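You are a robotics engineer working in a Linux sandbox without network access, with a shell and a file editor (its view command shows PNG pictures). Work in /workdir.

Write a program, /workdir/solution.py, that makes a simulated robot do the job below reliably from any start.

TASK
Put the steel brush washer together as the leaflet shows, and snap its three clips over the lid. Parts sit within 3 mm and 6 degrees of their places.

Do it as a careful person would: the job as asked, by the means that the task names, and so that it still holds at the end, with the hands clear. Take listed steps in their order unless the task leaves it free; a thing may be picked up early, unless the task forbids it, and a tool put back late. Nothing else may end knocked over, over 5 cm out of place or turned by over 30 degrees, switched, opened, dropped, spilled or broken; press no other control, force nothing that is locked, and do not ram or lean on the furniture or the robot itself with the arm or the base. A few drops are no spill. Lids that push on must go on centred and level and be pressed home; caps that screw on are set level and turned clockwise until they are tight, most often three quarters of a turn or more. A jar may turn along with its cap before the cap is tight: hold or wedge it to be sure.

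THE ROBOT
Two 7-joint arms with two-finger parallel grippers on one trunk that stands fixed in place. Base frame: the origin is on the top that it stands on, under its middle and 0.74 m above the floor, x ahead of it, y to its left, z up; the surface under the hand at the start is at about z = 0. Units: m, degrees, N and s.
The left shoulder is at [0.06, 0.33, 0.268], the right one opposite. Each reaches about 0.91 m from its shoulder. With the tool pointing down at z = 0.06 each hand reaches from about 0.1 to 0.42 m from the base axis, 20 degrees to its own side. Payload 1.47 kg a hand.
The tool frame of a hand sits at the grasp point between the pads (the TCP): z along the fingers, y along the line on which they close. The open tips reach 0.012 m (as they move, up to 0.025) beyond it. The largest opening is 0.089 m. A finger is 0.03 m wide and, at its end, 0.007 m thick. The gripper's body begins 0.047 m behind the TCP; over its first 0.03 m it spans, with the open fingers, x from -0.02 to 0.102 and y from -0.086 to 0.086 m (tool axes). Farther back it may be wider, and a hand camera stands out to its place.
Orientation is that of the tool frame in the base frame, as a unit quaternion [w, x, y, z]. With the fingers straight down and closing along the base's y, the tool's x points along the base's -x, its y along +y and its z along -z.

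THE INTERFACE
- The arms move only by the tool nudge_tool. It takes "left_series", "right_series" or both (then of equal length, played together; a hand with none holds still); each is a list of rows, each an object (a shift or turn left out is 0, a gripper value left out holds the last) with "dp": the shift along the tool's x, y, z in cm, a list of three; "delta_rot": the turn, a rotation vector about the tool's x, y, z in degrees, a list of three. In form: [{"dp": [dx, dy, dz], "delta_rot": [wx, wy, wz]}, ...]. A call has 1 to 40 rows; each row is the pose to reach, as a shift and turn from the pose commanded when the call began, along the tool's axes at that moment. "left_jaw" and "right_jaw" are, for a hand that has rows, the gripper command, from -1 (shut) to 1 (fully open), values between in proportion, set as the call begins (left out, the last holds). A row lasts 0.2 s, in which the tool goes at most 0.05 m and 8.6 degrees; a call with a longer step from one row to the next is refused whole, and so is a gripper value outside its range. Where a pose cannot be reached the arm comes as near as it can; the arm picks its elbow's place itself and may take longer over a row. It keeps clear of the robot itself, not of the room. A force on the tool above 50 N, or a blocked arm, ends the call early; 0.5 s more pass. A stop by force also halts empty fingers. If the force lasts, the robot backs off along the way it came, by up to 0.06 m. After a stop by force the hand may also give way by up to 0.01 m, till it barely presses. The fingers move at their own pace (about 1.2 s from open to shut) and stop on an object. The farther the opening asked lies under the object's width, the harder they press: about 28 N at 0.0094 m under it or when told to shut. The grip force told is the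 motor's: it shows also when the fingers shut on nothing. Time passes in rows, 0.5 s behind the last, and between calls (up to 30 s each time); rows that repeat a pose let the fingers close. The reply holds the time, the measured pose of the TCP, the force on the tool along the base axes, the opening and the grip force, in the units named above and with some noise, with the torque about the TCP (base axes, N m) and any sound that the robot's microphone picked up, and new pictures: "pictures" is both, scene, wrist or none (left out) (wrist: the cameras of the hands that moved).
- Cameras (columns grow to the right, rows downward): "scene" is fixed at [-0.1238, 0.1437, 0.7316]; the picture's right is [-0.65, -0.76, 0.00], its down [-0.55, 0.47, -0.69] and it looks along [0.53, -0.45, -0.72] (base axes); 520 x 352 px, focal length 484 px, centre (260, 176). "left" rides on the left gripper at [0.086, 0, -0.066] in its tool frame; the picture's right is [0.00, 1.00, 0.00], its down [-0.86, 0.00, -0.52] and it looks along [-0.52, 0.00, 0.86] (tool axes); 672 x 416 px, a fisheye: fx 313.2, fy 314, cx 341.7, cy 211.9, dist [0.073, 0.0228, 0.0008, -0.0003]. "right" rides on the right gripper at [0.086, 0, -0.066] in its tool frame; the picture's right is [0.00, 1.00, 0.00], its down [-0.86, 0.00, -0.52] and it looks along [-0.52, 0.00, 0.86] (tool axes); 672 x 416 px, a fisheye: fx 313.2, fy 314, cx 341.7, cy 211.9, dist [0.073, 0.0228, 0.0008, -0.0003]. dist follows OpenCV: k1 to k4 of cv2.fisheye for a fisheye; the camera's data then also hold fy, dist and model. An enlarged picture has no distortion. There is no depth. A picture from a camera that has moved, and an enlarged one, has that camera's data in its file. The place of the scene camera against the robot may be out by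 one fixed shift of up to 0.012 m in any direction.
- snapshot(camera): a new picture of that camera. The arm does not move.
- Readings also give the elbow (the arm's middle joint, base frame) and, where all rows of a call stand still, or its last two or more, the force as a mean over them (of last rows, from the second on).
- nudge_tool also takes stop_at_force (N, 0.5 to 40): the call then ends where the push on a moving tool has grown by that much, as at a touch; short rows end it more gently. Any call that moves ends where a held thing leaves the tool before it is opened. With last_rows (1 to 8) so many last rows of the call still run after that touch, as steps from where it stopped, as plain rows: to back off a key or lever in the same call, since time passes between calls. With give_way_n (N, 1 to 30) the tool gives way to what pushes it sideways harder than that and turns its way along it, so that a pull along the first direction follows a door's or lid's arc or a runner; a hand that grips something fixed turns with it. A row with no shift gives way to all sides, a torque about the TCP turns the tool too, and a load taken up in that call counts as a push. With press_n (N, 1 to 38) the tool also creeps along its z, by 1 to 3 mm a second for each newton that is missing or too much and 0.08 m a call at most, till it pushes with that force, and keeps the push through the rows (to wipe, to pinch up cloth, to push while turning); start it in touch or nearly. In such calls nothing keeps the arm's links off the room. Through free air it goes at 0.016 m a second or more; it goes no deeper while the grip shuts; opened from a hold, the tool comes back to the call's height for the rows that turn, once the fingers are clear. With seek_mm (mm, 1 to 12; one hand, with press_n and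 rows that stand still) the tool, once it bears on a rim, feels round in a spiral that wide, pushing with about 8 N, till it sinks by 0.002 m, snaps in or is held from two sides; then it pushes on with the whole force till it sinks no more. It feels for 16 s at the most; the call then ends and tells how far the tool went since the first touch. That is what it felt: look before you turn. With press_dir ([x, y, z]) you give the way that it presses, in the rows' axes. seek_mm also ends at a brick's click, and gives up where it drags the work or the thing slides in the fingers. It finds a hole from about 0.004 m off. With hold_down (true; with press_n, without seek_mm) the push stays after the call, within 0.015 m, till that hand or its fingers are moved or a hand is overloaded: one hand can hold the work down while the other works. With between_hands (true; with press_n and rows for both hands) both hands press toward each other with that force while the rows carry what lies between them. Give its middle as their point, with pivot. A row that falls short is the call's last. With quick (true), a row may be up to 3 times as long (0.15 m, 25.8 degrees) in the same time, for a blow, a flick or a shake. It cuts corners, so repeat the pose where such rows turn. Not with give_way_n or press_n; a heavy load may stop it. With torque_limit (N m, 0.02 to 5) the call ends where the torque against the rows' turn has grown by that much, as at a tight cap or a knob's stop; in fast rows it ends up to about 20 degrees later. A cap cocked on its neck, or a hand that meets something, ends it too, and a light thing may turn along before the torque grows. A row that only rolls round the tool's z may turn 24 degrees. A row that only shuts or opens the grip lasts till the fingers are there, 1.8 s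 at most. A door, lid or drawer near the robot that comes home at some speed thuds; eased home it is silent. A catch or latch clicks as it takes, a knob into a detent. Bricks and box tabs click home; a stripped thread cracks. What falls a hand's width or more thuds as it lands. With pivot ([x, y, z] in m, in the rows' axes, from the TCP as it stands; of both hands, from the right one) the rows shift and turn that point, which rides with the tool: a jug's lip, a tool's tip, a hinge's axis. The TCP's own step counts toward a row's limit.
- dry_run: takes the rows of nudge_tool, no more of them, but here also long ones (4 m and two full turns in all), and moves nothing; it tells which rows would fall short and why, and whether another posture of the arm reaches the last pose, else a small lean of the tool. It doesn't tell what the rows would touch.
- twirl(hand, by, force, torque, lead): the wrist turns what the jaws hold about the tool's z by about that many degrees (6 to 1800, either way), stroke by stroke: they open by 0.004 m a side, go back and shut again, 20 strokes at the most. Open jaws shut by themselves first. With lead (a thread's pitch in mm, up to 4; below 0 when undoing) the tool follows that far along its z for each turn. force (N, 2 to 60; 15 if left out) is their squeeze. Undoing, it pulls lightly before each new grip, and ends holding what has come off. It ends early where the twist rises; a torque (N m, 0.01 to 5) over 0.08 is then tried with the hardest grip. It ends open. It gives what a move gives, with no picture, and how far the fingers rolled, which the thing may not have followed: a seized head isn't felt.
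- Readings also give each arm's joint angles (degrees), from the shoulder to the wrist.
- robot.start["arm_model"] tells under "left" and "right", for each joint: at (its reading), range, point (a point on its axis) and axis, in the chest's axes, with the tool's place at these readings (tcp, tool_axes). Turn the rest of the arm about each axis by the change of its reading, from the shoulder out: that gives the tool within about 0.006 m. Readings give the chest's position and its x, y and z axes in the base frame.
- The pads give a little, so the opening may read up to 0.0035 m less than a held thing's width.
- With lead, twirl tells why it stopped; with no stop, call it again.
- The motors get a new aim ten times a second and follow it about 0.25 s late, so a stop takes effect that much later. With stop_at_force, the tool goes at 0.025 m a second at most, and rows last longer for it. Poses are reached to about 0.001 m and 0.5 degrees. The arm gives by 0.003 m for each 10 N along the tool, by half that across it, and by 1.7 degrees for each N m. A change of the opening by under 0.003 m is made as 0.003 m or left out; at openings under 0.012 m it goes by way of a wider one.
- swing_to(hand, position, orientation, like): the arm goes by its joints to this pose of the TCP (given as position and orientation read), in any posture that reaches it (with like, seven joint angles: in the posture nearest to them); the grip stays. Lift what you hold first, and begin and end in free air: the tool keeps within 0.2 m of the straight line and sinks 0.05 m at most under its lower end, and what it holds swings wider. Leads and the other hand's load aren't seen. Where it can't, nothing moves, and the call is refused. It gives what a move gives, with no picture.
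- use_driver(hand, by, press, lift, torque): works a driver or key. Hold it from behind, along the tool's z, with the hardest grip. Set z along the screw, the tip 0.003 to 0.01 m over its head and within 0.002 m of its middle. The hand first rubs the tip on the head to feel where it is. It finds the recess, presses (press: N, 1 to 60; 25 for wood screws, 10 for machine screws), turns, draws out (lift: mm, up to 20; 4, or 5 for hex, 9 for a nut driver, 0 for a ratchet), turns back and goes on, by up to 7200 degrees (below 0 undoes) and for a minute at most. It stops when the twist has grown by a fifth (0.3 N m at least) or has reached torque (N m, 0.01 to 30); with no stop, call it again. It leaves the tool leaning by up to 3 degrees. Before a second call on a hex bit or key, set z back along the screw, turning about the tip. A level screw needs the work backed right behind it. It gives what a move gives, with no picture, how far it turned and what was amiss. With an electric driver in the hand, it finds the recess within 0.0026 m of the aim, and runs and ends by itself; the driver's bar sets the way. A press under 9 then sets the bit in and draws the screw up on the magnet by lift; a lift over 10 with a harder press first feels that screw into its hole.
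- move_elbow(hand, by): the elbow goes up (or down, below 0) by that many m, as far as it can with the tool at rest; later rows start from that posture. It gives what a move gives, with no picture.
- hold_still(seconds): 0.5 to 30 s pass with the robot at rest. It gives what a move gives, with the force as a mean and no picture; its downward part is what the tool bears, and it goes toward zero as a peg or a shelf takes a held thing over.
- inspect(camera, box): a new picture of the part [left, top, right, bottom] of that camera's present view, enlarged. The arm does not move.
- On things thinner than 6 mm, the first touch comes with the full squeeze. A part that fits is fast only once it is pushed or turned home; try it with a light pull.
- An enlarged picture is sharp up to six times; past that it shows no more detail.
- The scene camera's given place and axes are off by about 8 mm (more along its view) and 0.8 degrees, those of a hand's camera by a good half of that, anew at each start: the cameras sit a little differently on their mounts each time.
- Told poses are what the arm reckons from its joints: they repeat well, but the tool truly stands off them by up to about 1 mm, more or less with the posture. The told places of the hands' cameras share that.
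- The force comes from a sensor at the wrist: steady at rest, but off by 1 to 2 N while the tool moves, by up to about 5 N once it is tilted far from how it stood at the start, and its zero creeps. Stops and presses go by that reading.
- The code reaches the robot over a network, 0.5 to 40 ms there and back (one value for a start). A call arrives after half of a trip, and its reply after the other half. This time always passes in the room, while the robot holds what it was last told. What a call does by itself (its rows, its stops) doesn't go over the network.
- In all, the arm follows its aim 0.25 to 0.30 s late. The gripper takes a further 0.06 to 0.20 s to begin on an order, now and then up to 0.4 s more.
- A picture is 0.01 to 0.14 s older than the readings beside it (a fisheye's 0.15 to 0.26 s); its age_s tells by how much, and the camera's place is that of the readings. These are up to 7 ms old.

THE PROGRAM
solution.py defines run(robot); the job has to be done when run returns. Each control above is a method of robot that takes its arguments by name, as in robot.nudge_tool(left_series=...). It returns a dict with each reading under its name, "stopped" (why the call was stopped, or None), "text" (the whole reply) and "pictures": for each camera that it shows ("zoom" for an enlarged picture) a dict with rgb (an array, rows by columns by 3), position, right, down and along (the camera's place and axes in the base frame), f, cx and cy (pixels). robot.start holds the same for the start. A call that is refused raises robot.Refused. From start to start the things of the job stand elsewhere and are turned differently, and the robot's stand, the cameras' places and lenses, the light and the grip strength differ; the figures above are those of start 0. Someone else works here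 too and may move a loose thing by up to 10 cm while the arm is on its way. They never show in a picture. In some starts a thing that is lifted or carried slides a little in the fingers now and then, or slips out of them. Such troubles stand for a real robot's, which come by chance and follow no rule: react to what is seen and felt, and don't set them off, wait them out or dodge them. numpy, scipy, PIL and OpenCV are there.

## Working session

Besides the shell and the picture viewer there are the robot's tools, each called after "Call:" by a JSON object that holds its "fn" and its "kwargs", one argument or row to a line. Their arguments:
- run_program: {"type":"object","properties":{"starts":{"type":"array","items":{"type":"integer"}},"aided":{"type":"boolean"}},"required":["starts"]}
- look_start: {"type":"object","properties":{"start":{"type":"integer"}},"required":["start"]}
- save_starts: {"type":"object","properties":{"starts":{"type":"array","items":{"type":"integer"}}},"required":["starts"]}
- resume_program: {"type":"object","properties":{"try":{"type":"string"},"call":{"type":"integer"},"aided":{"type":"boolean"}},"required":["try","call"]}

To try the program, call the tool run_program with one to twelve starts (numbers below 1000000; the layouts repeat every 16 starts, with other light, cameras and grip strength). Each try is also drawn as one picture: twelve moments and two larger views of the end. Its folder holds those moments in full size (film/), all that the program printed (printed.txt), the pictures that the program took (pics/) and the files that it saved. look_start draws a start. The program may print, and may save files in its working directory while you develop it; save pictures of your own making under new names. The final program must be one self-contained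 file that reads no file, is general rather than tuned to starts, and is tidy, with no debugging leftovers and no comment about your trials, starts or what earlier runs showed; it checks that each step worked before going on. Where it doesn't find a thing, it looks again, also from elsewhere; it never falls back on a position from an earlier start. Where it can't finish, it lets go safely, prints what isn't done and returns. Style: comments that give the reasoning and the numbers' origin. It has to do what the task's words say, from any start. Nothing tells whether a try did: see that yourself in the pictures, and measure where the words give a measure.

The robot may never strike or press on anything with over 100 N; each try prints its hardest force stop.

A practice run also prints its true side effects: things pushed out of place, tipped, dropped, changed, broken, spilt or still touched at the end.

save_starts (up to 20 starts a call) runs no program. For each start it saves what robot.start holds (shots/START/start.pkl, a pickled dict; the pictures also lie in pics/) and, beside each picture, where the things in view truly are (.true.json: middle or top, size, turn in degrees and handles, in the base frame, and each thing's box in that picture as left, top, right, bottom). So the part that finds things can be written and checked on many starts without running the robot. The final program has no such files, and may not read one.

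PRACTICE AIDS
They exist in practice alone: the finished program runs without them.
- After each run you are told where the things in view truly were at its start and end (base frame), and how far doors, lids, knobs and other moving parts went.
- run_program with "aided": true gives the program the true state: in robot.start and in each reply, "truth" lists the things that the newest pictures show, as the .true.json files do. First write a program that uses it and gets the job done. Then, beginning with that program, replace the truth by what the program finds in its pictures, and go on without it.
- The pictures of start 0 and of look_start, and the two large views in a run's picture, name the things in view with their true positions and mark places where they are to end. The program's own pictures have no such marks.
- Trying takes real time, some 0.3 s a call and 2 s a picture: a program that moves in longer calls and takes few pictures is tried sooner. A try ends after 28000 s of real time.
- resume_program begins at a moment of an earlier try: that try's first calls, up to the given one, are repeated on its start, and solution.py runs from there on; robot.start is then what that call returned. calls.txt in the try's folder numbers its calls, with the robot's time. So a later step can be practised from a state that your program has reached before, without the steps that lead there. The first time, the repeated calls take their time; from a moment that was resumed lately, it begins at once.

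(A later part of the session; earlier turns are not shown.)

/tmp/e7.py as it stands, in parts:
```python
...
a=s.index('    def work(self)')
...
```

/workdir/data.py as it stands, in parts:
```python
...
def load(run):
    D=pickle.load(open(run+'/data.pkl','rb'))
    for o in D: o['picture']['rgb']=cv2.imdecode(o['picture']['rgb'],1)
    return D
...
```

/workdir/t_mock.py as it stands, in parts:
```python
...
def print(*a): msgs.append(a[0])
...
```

View /workdir/tmp_ends.png

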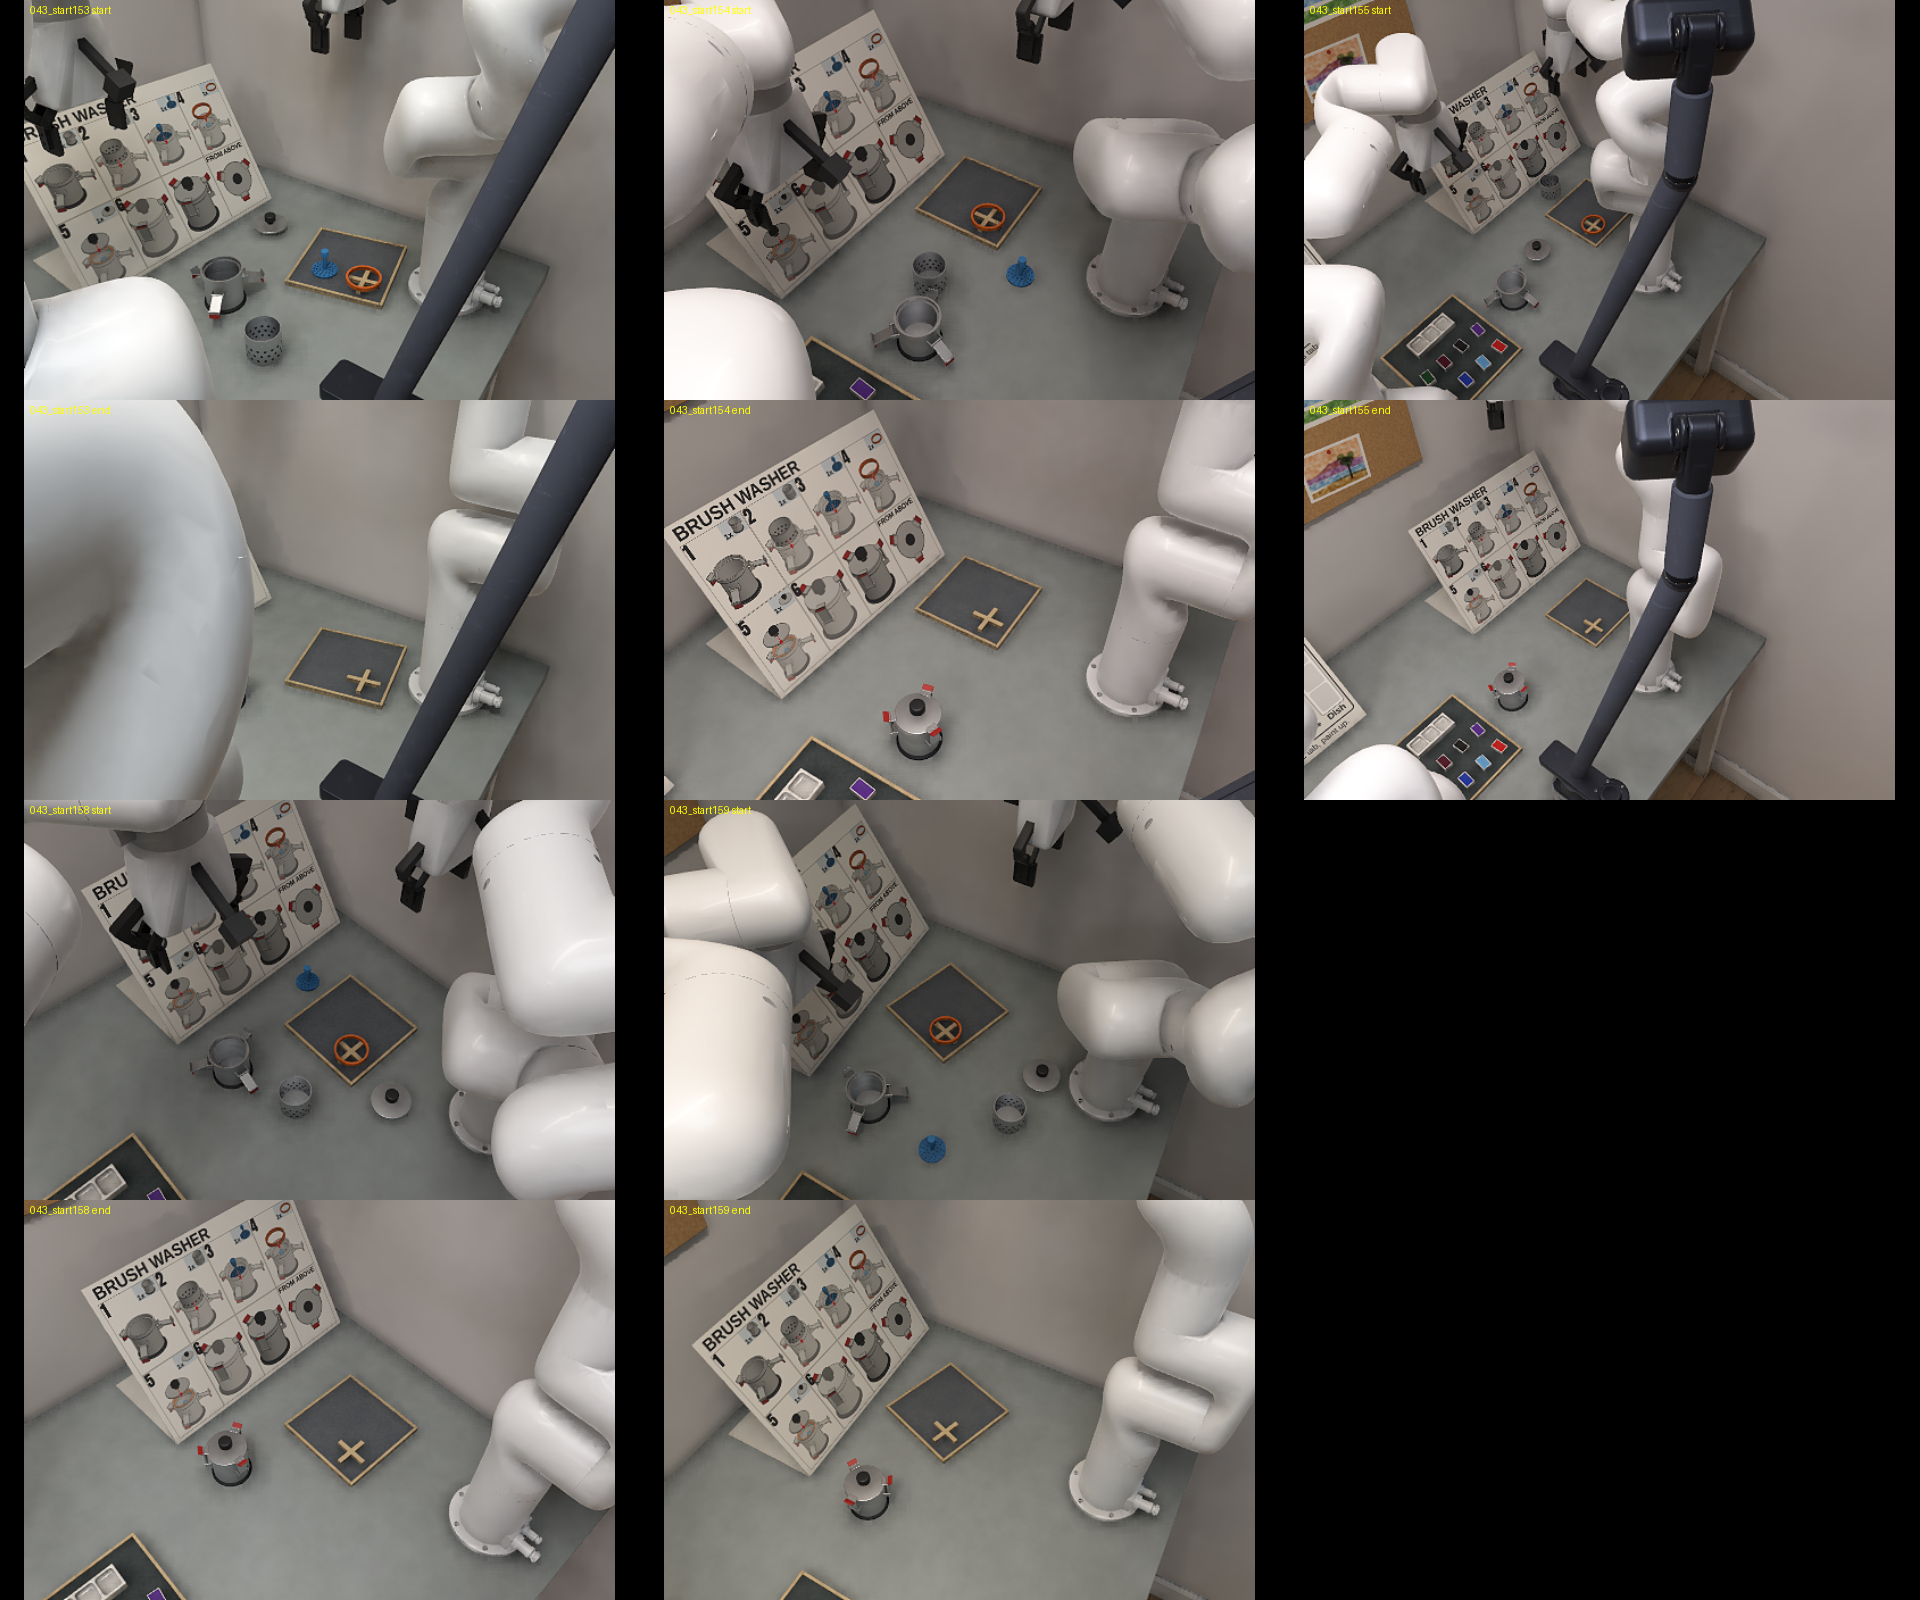

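View /workdir/runs/043_start158/film.png

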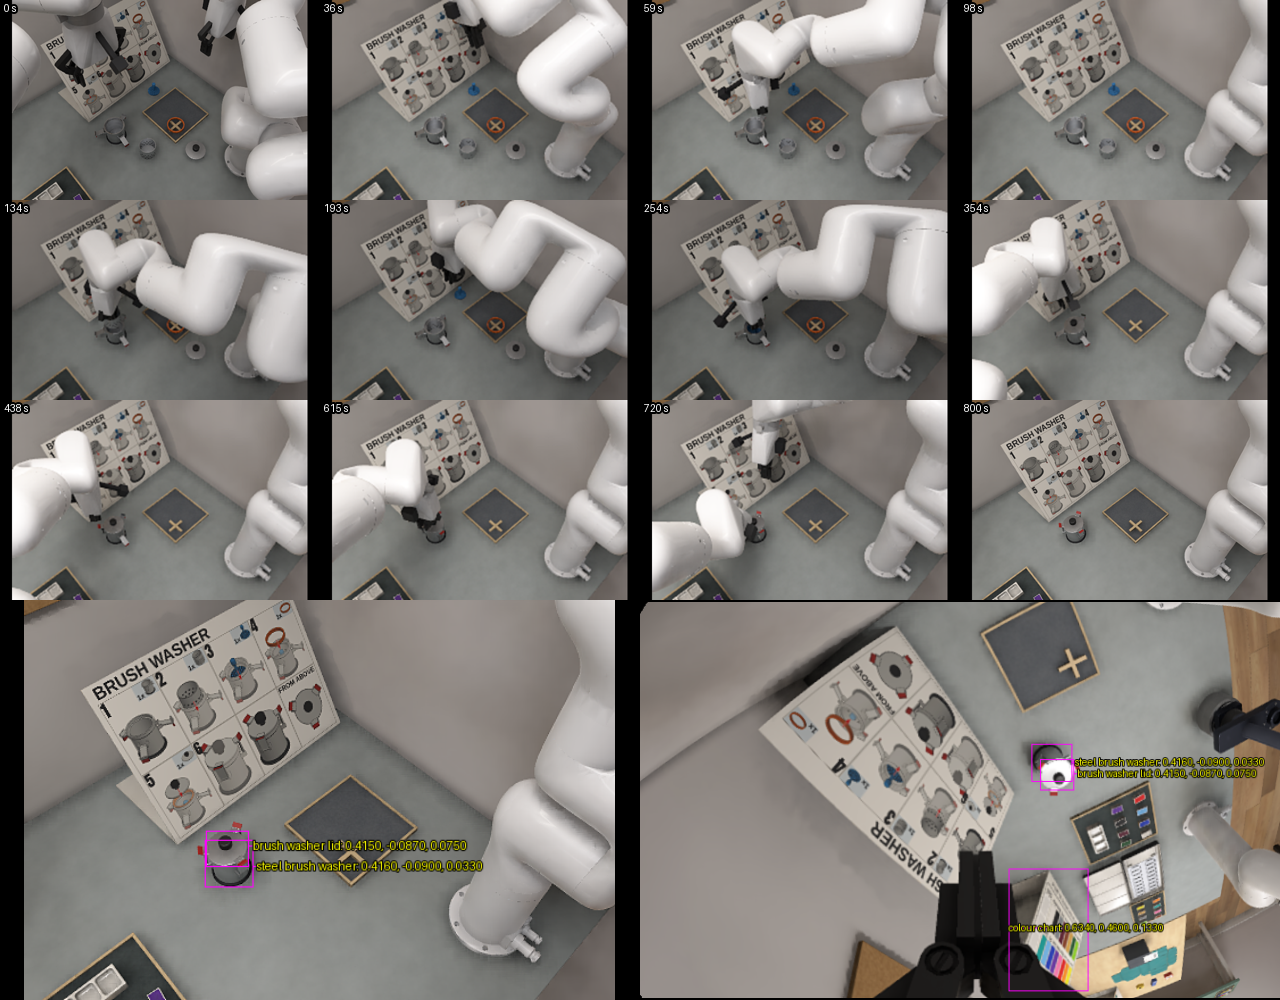

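View /workdir/runs/043_start153/film.png

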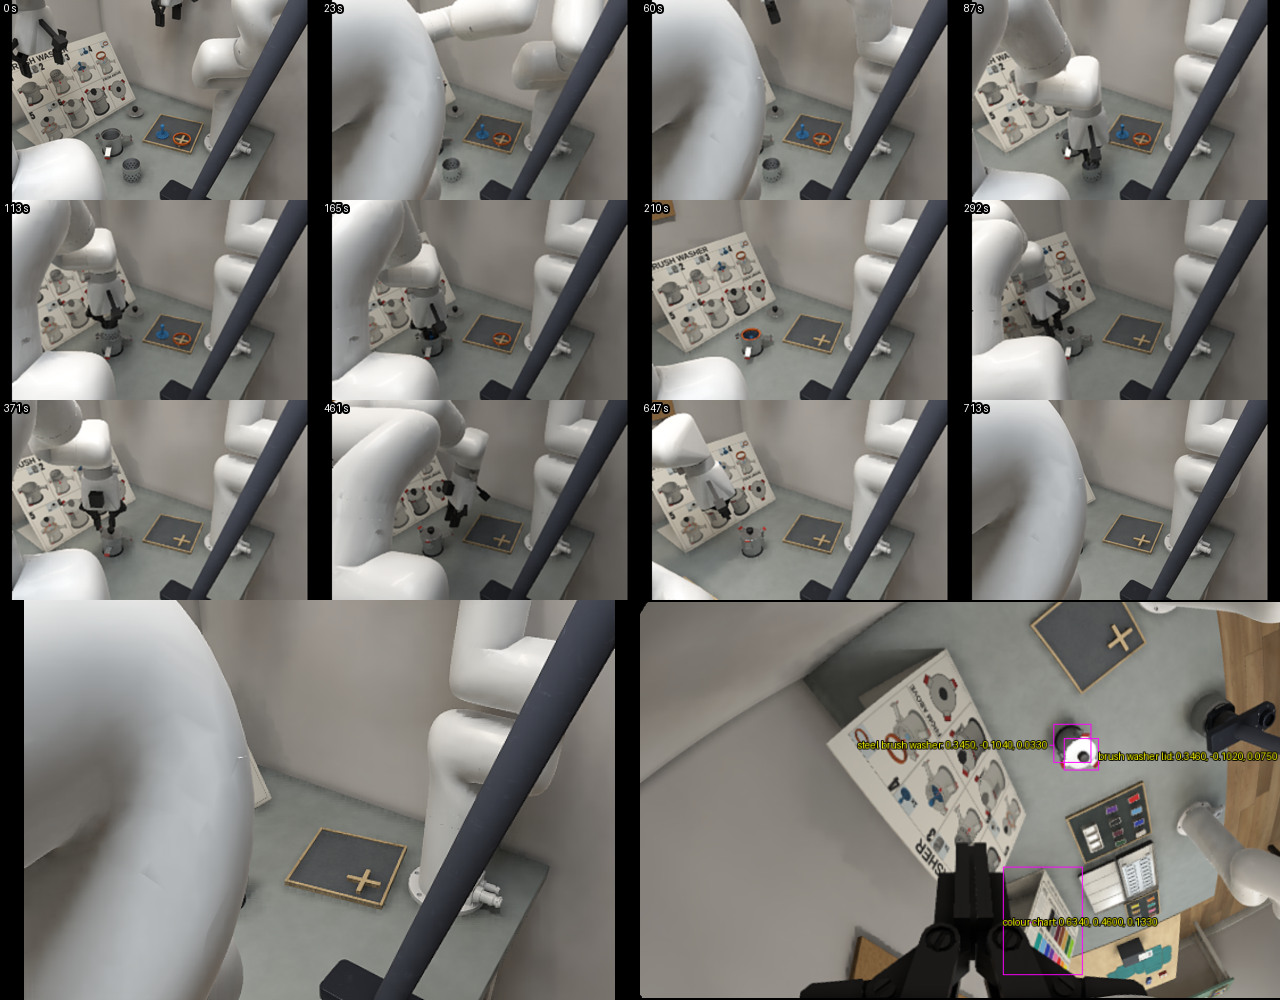

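```bash
cd /workdir && cut -c1-170 runs/043_start158/calls.txt | sed -n 1,75p; ls runs/043_start158/pics | grep png | head -30; sed -n 1300,1347p solution.py; sed -n 1398,1470p solution.py
```

```text
1 3.4 s nudge_tool
2 6.7 s nudge_tool
3 8.9 s swing_to
4 10.2 s swing_to
5 11.6 s swing_to
6 12.7 s nudge_tool
7 12.8 s snapshot
8 14.8 s swing_to
9 16.8 s nudge_tool
10 16.8 s snapshot
11 19.6 s swing_to
12 20.9 s swing_to
13 22.0 s nudge_tool
14 22.1 s inspect
15 24.7 s swing_to
16 26.6 s nudge_tool
17 26.6 s inspect
18 28.0 s swing_to
19 29.2 s nudge_tool
20 29.2 s inspect
21 30.6 s swing_to
22 31.8 s swing_to
23 32.9 s nudge_tool
24 32.9 s snapshot
25 34.5 s swing_to
26 36.0 s swing_to
27 37.4 s swing_to
28 38.9 s swing_to
29 40.4 s swing_to
30 41.9 s swing_to
31 43.4 s swing_to
32 44.9 s swing_to
33 46.0 s nudge_tool
34 46.1 s snapshot
35 48.9 s swing_to
36 50.2 s swing_to
37 51.3 s nudge_tool
38 51.4 s inspect
39 54.2 s swing_to
40 55.5 s swing_to
41 57.0 s swing_to
42 58.1 s nudge_tool
43 58.1 s dry_run
44 59.3 s nudge_tool
45 59.3 s inspect
46 62.8 s nudge_tool
47 62.8 s inspect
48 66.3 s nudge_tool
49 66.3 s inspect
50 69.4 s swing_to
51 70.9 s swing_to
52 72.4 s swing_to
53 73.9 s swing_to
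54 75.5 s swing_to
55 77.2 s swing_to
56 78.7 s swing_to
57 80.7 s swing_to
58 82.1 s swing_to
59 84.1 s nudge_tool
60 84.1 s dry_run
61 85.2 s nudge_tool
62 85.3 s inspect
63 88.7 s nudge_tool
64 88.8 s inspect
65 92.2 s nudge_tool
66 92.3 s inspect
67 95.4 s swing_to
68 96.8 s swing_to
69 98.2 s swing_to
70 99.7 s swing_to
71 100.9 s swing_to
72 102.3 s swing_to
73 103.5 s nudge_tool
74 103.5 s snapshot
75 105.7 s swing_to
000_left.png
000_right.png
000_scene.png
009_right.png
012_right.png
017_zoom.png
021_zoom.png
024_zoom.png
029_right.png
041_right.png
046_zoom.png
055_zoom.png
057_zoom.png
060_zoom.png
076_zoom.png
078_zoom.png
081_zoom.png
091_right.png
094_right.png
101_zoom.png
103_zoom.png
109_zoom.png
112_zoom.png
114_zoom.png
129_zoom.png
135_zoom.png
137_zoom.png
146_zoom.png
152_right.png
155_right.png
            found += sorted(best.values(), key=lambda plan: plan.cost)[:4]
        for plan in sorted(found, key=lambda plan: plan.cost):
            try:
                self.park(OTHER[plan.side])
                if self.begin(plan):
                    return self.arms[plan.side], plan.route
            except Stuck as trouble:
                print(f'Trying another way: {trouble}')
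            self.shun()
        raise Unreachable('no arm can get there')

    # -------------------------------------------------------------- finding things

    def survey(self, cameras):
        views = [self.visit(survey_routes(camera), ['right'])[0].view() for camera in cameras]
        # An edge worth the name steps by 15 grey levels; the table's own grain gives 3 to 8.
        (_, wall, _), step = straight_edge(views[:1], grid([0.27], np.arange(-0.9, -0.42, 0.002), [-1, 0, 1]), 0.2)
        if step > 15:
            self.room.wall = wall
        lines = grid(np.arange(0.42, 0.6, 0.002), np.arange(-0.5, -0.1, 0.05), np.arange(82, 99))
        (x, y, heading), step = straight_edge(views, lines, 0.2)
        if step > 15:
            slope = 1 / np.tan(np.radians(heading))
            self.room.card = np.array([x - slope * y, slope])
        self.chart = edge_chart(views)
        return views

    def open_table(self, shape):
        """The places where the thing can be: short of wall and card, clear of the arm's foot and of other things."""
        x, y, _ = np.moveaxis(TABLE, -1, 0)
        free = (y > self.room.wall) & (x < self.room.card[0] + self.room.card[1] * y - 0.01)
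        for name, pose in self.place.items():
            free &= (name == shape.name) | (distance_to(pose[0]) > 0.045)
        return free & (distance_to(SHOULDER['right']) > 0.09)

    def leads(self, shape, views, tried):
        """Where to look closely: where something new lies, where parts were, on the pot, and at sightings."""
        free = self.open_table(shape)
        points = sightings(shape, views, free)
        if shape.name != 'pot':
            # A part's outline, spread over 3 cm, gives 0.1 or more, and the pictures' grain up to 0.03.
            new = peaks(free * gaussian_filter(np.maximum(self.chart - self.first_chart, 0), 6), 0.05)
            points = new + self.vacated[-1:] + [self.pot] + points + self.vacated
        for point in points:
            if all(np.linalg.norm((point - earlier)[:2]) > 0.02 for earlier in tried):
                tried.append(point)
                yield point

    def look(self, arm, shape, view=None, others=(), least=SEEN, near=None):
        """Measure a thing on the table near a point, or else near its last place; gives the view."""
        guess = self.place[shape.name] if near is None else (near, LEVEL)
        # The pot stands level on the table. A part may lie on a tray, or lean on its edge.
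        firm = shape.name == 'pot' and arm.mount is not None
        guess = (guess[0] * [1, 1, 0], LEVEL) if firm else guess
        view = view or arm.view(guess[0] + UP * shape.rims[0, 1] * 0.7, 0.09 if shape.name == 'pot' else 0.06)
        guess = search(shape, guess, view, 15 * MM, 2 * MM if firm else 14 * MM, others)
        pose, share = fit(shape, guess, [view], [10 * MM, 10 * MM, 1 * MM if firm else 10 * MM, 2], others)
        if share < least:
            raise Lost(shape)
        if firm:
            # What seems a tilt is the lid's or the camera's. It is the rim's place that matters.
            pose = pose[0] + (pose[1][:, 2] - UP) * shape.rims[0, 1], LEVEL
        self.place[shape.name] = pose
        return view

    def look_at_clips(self, arm, near=None):
        shape = washer(self.inside)
        view = self.look(arm, shape, near=near)
        axis, (headings, angles) = read_clips(view, shape, self.place['pot'][0], self.clips)
        # A picture alone is too weak a proof that a clip is over its catch.
        self.clips = headings, np.where(self.pressed, angles, np.maximum(angles, CATCH))
        self.place['pot'] = axis, LEVEL

    def calibrate(self, side):
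        arm, route = self.visit(circling_routes(self.pot), [side])
        views = []
        for pose in route.poses:
            arm.move(pose)
            views.append(self.look(arm, POT))
        mount, pot, left = fit_mount(views, self.pot)
        # The arm's own errors leave up to 0.3 mm; more means that the pot was moved meanwhile.
        if left > 0.6 * MM:
            raise Stuck('the views of the pot do not agree')
        arm.mount, self.place['pot'] = mount, (pot, LEVEL)
        self.clips = read_clips(views[0], POT, pot, self.clips)[1]

    def take_stock(self):
        views = self.survey(SURVEYS[0])
        # Later on, an edge may seem to lie 5 mm off.
        self.first_chart = maximum_filter(self.chart, 5)
        # The plainest things first, so that they are not taken for the grey basket.
        for shape in (RING, SCRUBBER, LID, BASKET):
            for point in sightings(shape, views, self.open_table(shape))[:1]:
                self.place[shape.name] = point, LEVEL

    # -------------------------------------------------------------- the parts

    def look_in_hand(self, arm, view):
        """Measure how the part sits in the fingers, where it may have slid or swung."""
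        shape, held = arm.load.shape, compose(arm.pose, arm.grip)
        found = []
        for swing, slide in [(0, 9 * MM), (0, 1.5 * MM)] + [(angle, 9 * MM) for angle in (7, -7, 14, -14, 24, -24)]:
            turn, pinch = turned(np.radians(swing) * arm.R[:, 1]), arm.p + arm.R[:, 2] * REACH
            guess = search(shape, (pinch + turn @ (held[0] - pinch), turn @ held[1]), view, slide, slide)
            pose, share = fit(shape, guess, [view], [5 * MM, 5 * MM, 5 * MM, 2])
            # Part of a circle fits at many tilts, so a swing needs clearly better evidence than none.
            found.append((share - 0.15 * (swing != 0), share, pose))
            if found[-1][0] > SEEN and swing == 0:
                break
        _, share, pose = max(found, key=lambda entry: entry[0])
        if share < GLIMPSED:
            raise Lost(shape)
        arm.grip = compose(inverse(arm.pose), pose)
        return pose

    def take(self, arm, part, R):
        shape = part.shape
        # Fingers that close on a knob come down with 6 mm or more to spare on each side.
        arm.loose = 0.034 if part.tight < part.loose else part.loose
        arm.jaws(arm.loose)
        others = [(washer(self.inside), self.place['pot'])]
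```

```bash
cd /workdir && export OMP_NUM_THREADS=1 && python - <<'E'
from PIL import Image,ImageDraw
import json
d='runs/043_start158/pics/'
fs=['009_right','012_right','017_zoom','021_zoom','024_zoom','029_right','041_right','046_zoom','055_zoom']
out=Image.new('RGB',(672*3,450*3))
for k,f in enumerate(fs):
    im=Image.open(d+f+'.png').convert('RGB'); im.thumbnail((672,450)); ImageDraw.Draw(im).text((4,4),f,fill=(255,255,0)); out.paste(im,((k%3)*672,(k//3)*450))
    j=json.load(open(d+f+'.json')); 
    import numpy as np
    p=np.array(j['position']);a=np.array(j['along']); print(f,p.round(3),(p+a*(0.045-p[2])/a[2]).round(3))
out.save('tmp_158.png')
E
grep -n "def sightings" -A45 solution.py; grep -n "def run" -B75 -A25 solution.py
```

```text
009_right [ 0.289 -0.39   0.39 ] [ 0.359 -0.39   0.045]
012_right [ 0.289 -0.149  0.39 ] [ 0.359 -0.148  0.045]
017_zoom [ 0.441 -0.445  0.216] [ 0.54  -0.408  0.045]
021_zoom [ 0.454 -0.228  0.216] [ 0.506 -0.139  0.045]
024_zoom [ 0.501 -0.229  0.216] [ 0.554 -0.138  0.045]
029_right [ 0.34 -0.33  0.42] [ 0.415 -0.33   0.045]
041_right [ 0.329 -0.059  0.42 ] [ 0.405 -0.062  0.045]
046_zoom [ 0.376 -0.066  0.217] [ 0.475 -0.101  0.045]
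055_zoom [ 0.438 -0.042  0.227] [ 0.383 -0.137  0.045]
659:def sightings(shape, views, allowed):
660-    """The allowed places where wide views seem to show the thing standing upright, the likeliest first."""
661-    places = TABLE + UP * (0.012 if shape is RING else 0.002)      # the ring lies on a stand
662-    # An outline serves for a patch of 3 cm.
663-    patch = places[..., 0] // 0.03 + places[..., 1] // 0.03 * 100
664-    each = np.zeros((len(views),) + patch.shape)
665-    for k in np.unique(patch[allowed]):
666-        here = places[patch == k]
667-        for score, view in zip(each, views):
668-            score[patch == k] = scores(shape, (here.mean(0), LEVEL), view, here - here.mean(0), 2.2 * MM)
669-    # Views may disagree by a centimetre, and the fingers may hide the part in one of them.
670-    widened = maximum_filter(each, (1, 5, 5))
671-    score = (widened.max(0) + widened.mean(0)) / 2 + 0.01 * each.sum(0)
672-    # Among many edges, as on a printed page, any outline finds some support.
673-    return peaks(allowed * (score - 0.5 * gaussian_filter(edge_chart(views), 20)), 0.12)
674-
675-
676-def straight_edge(views, lines, half):
677-    """Of lines on the table (x, y, heading), the one along which the colour steps most, and that step."""
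678-    points = np.c_[lines[:, :2], np.zeros(len(lines))][:, None] + slant(lines[:, 2:]) * span(half, half / 15)[:, None]
679-    best = np.zeros(len(lines))
680-    for view in views:
681-        a, b = (view.project(points + way * 3 * MM * slant(lines[:, 2:] + 90)) for way in (1, -1))
682-        rgb = cv2.GaussianBlur(view.rgb.astype(np.float32), (0, 0), 1)
683-        hidden = sample(view.clear, a) * sample(view.clear, b) < 1
684-        step = np.where(hidden, np.inf, np.linalg.norm(sample(rgb, a) - sample(rgb, b), axis=-1))
685-        # Over two thirds of what can be seen must show the step, which a tray's edge is too short for.
686-        seen = np.sum(~hidden, 1)
687-        least = np.sort(step, 1)[np.arange(len(lines)), (0.3 * seen).astype(int)]
688-        best = np.maximum(best, np.where(seen > 0.45 * hidden.shape[1], least, 0))
689-    return lines[best.argmax()], best.max()
690-
691-
692-def search(shape, pose, view, within, deeper, others=()):
693-    """Move a guessed pose to where the view shows the part: within so far across and so much deeper."""
694-    for half, step in ((within, 1.5 * MM), (2 * MM, 0.4 * MM)):
695-        # Along the line of sight only the part's size in the picture changes.
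696-        ray = unit(pose[0] + pose[1][:, 2] * shape.rims[0, 1] - view.position)
697-        right = unit(np.cross(ray, view.axes[:, 1]))
698-        steps = grid(span(half, step), span(half, step), span(deeper, 3 * step))
699-        shifts = steps @ np.array([right, np.cross(ray, right), ray])
700-        pose = pose[0] + shifts[scores(shape, pose, view, shifts, step, others).argmax()], pose[1]
701-        deeper = min(deeper, 5 * MM)
702-    return pose
703-
704-
1740-
1741-        # Once in touch, each arm yields by 0.7 mm a newton.
1742-        gone = 0.0
1743-        for step in [STAND_OFF] + [0.002] * 20:
1744-            reply = both(step)
1745-            gone += step
1746-            push = max(abs(arm.force @ inward) for arm in arms)
1747-            missed = gone > STAND_OFF + 0.01 and push < TOUCH
1748-            if 'click' in reply['text'] or reply['stopped'] or push > MOST_PUSH or missed:
1749-                break
1750-        both(-gone / 2)
1751-        both(-gone / 2)
1752-        return 'click' in reply['text'], push
1753-
1754-    # -------------------------------------------------------------- the whole
1755-
1756-    def let_go(self):
1757-        """Set down what a hand holds where it came from, and take the hands up out of the work."""
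1758-        for arm in self.arms.values():
1759-            if arm.load:
1760-                held, home = compose(arm.pose, arm.grip), self.place[arm.load.shape.name]
1761-                try:
1762-                    arm.shift(UP * (CARRY - lowest(arm.load.shape, held)))
1763-                    arm.shift((home[0] - held[0]) * [1, 1, 0])
1764-                    arm.shift(-UP * CARRY, pace=0.003, touch=TOUCH)
1765-                except Stuck as trouble:
1766-                    print(f'While setting it down: {trouble}')
1767-                self.release(arm)
1768-            if arm.p[2] < LOOK - 0.005:
1769-                arm.jaws(arm.loose)
1770-                arm.shift(UP * (LOOK - arm.p[2]), pace=0.015)
1771-
1772-    def next_step(self):
1773-        """Do the next thing that is to be done; tells if there was any."""
1774-        unset, angles = [side for side in SIDES if self.arms[side].mount is None], self.clips[1]
1775-        if 'pot' not in self.place:
1776-            self.locate(POT)
1777-        elif unset:
1778-            self.calibrate(unset[0])
1779-        elif self.first_chart is None:
1780-            self.take_stock()
1781-        elif len(self.inside) < len(PARTS):
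1782-            self.put_in(PARTS[len(self.inside)])
1783-        elif angles.max() > NEARLY_SHUT:
1784-            # Finish one clip before the next, which saves swinging round the pot.
1785-            self.lift_clip(np.where(angles > NEARLY_SHUT, angles, np.inf).argmin())
1786-        elif angles.max() > SHUT:
1787-            self.snap_clip(angles.argmax())
1788-            self.look_at_clips(self.visit(look_routes(self.pot))[0])
1789-        else:
1790-            return False
1791-        return True
1792-
1793-    def work(self):
1794-        for arm in self.arms.values():
1795-            arm.jaws(arm.loose)
1796-        setbacks, unmet = 0, None
1797-        # The job takes about 22 steps when all goes well.
1798-        for _ in range(70):
1799-            try:
1800-                if unmet:
1801-                    self.let_go()
1802-                    if isinstance(unmet, Lost):
1803-                        self.locate(unmet.shape)
1804-                    unmet = None
1805-                if not self.next_step():
1806-                    return
1807-            except (Stuck, self.robot.Refused) as trouble:
1808-                print(f'Setback: {trouble}')
1809-                setbacks, unmet = setbacks + 1, trouble
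1810-                self.shun()
1811-                if setbacks > 14:
1812-                    return
1813-
1814-
1815:def run(robot):
1816-    job = Job(robot)
1817-    try:
1818-        job.work()
1819-        job.let_go()
1820-        for side in SIDES:
1821-            job.park(side)
1822-    except (Stuck, robot.Refused) as trouble:
1823-        print(f'Stopped: {trouble}')
1824-    left = [f'the {part.shape.name} is not in' for part in PARTS[len(job.inside):]]
1825-    left += [f'a clip is open by {angle:.0f} degrees' for angle in job.clips[1] if angle > SHUT]
1826-    print('Not done: ' + '; '.join(left) if left else 'Done: the washer is together and its three clips are shut.')
```

View /workdir/tmp_158.png

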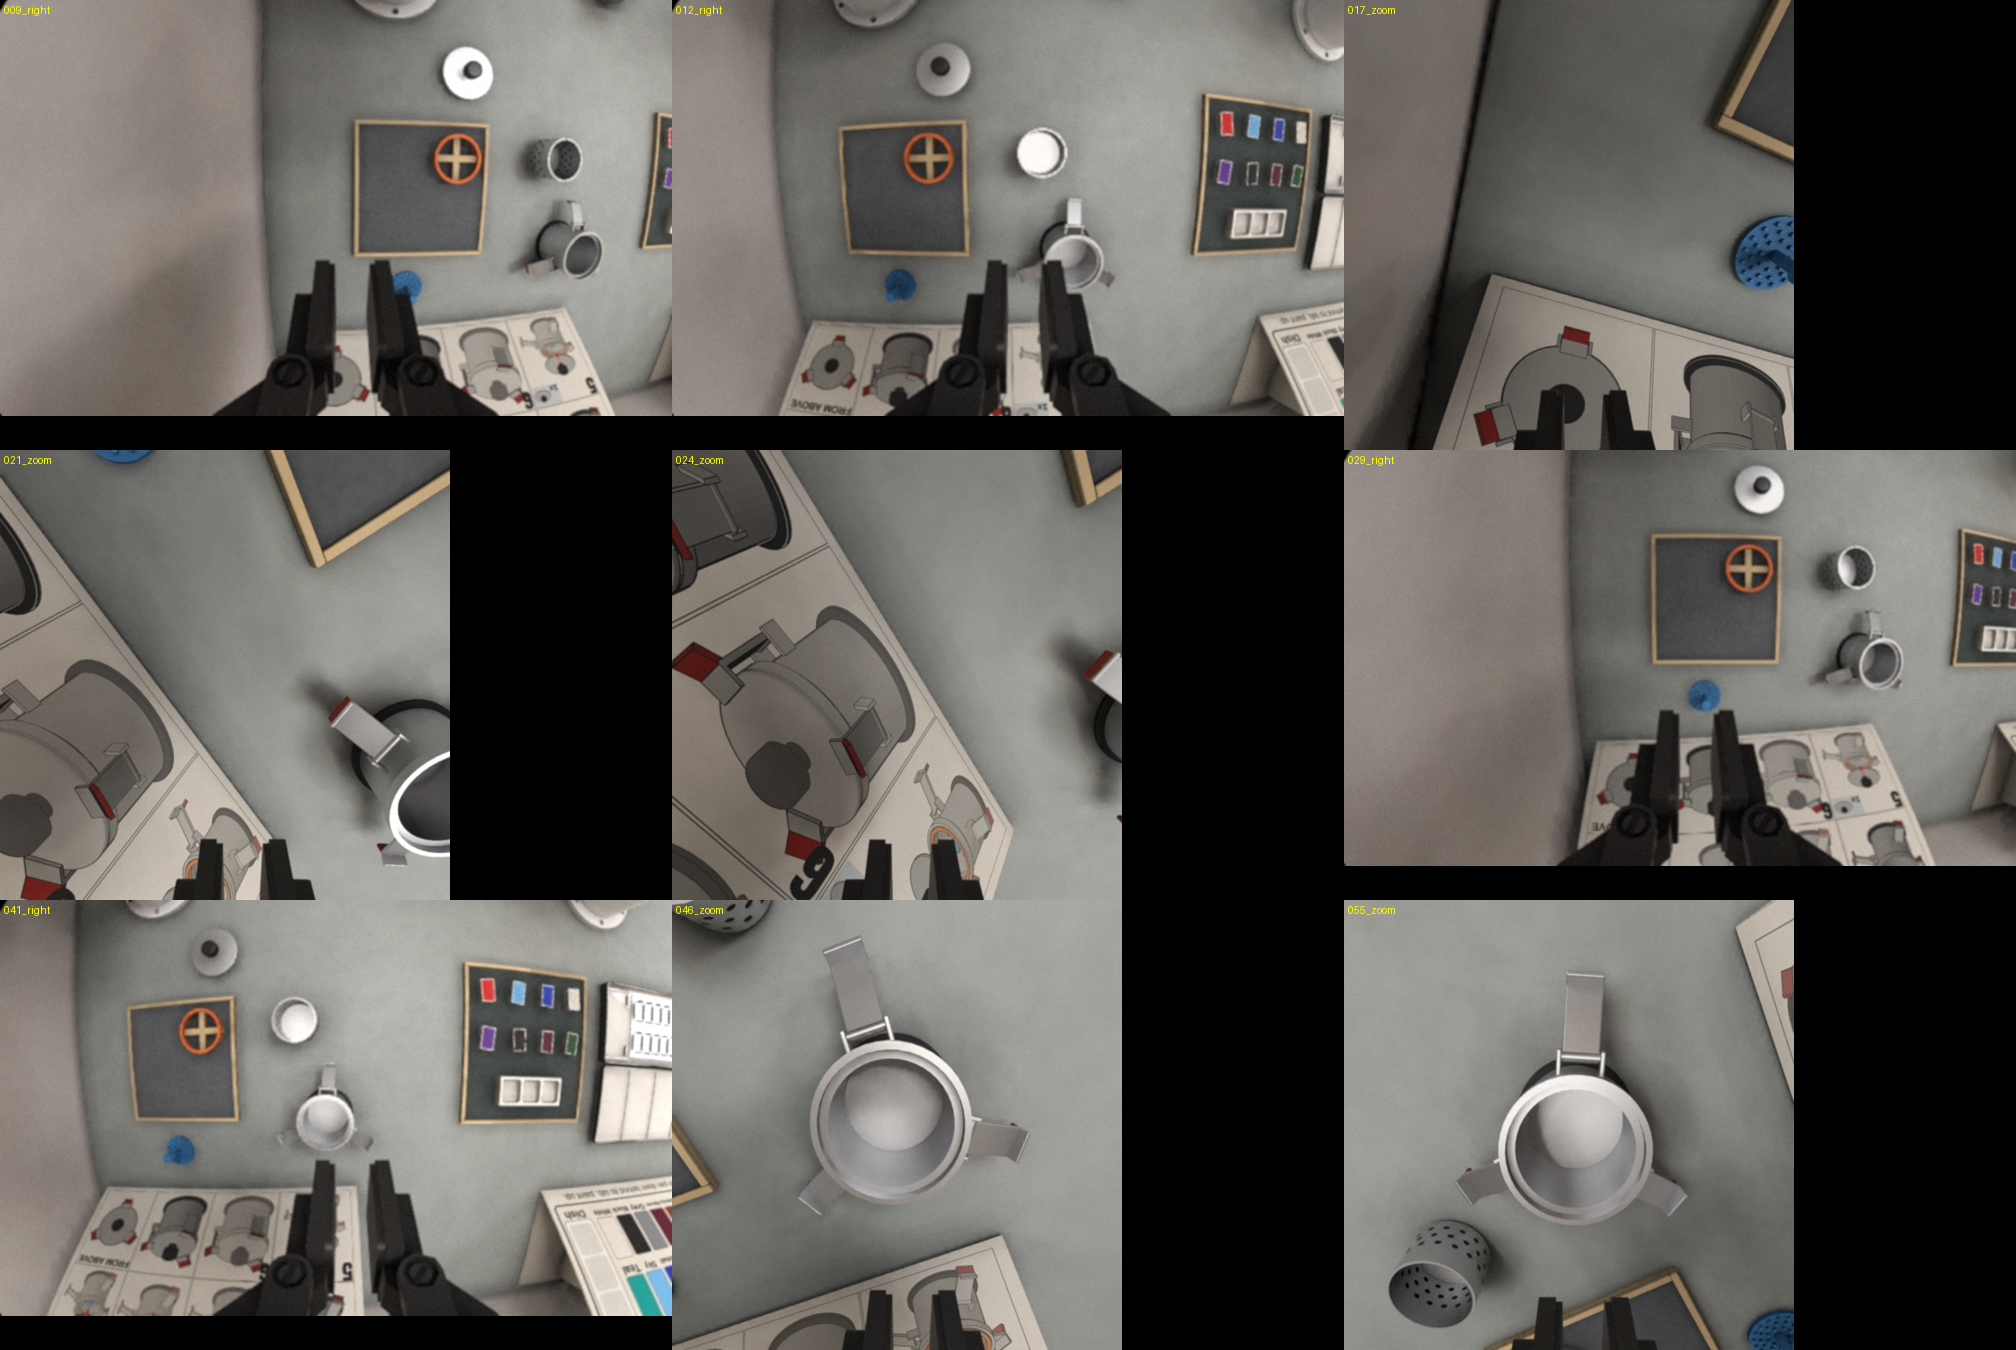

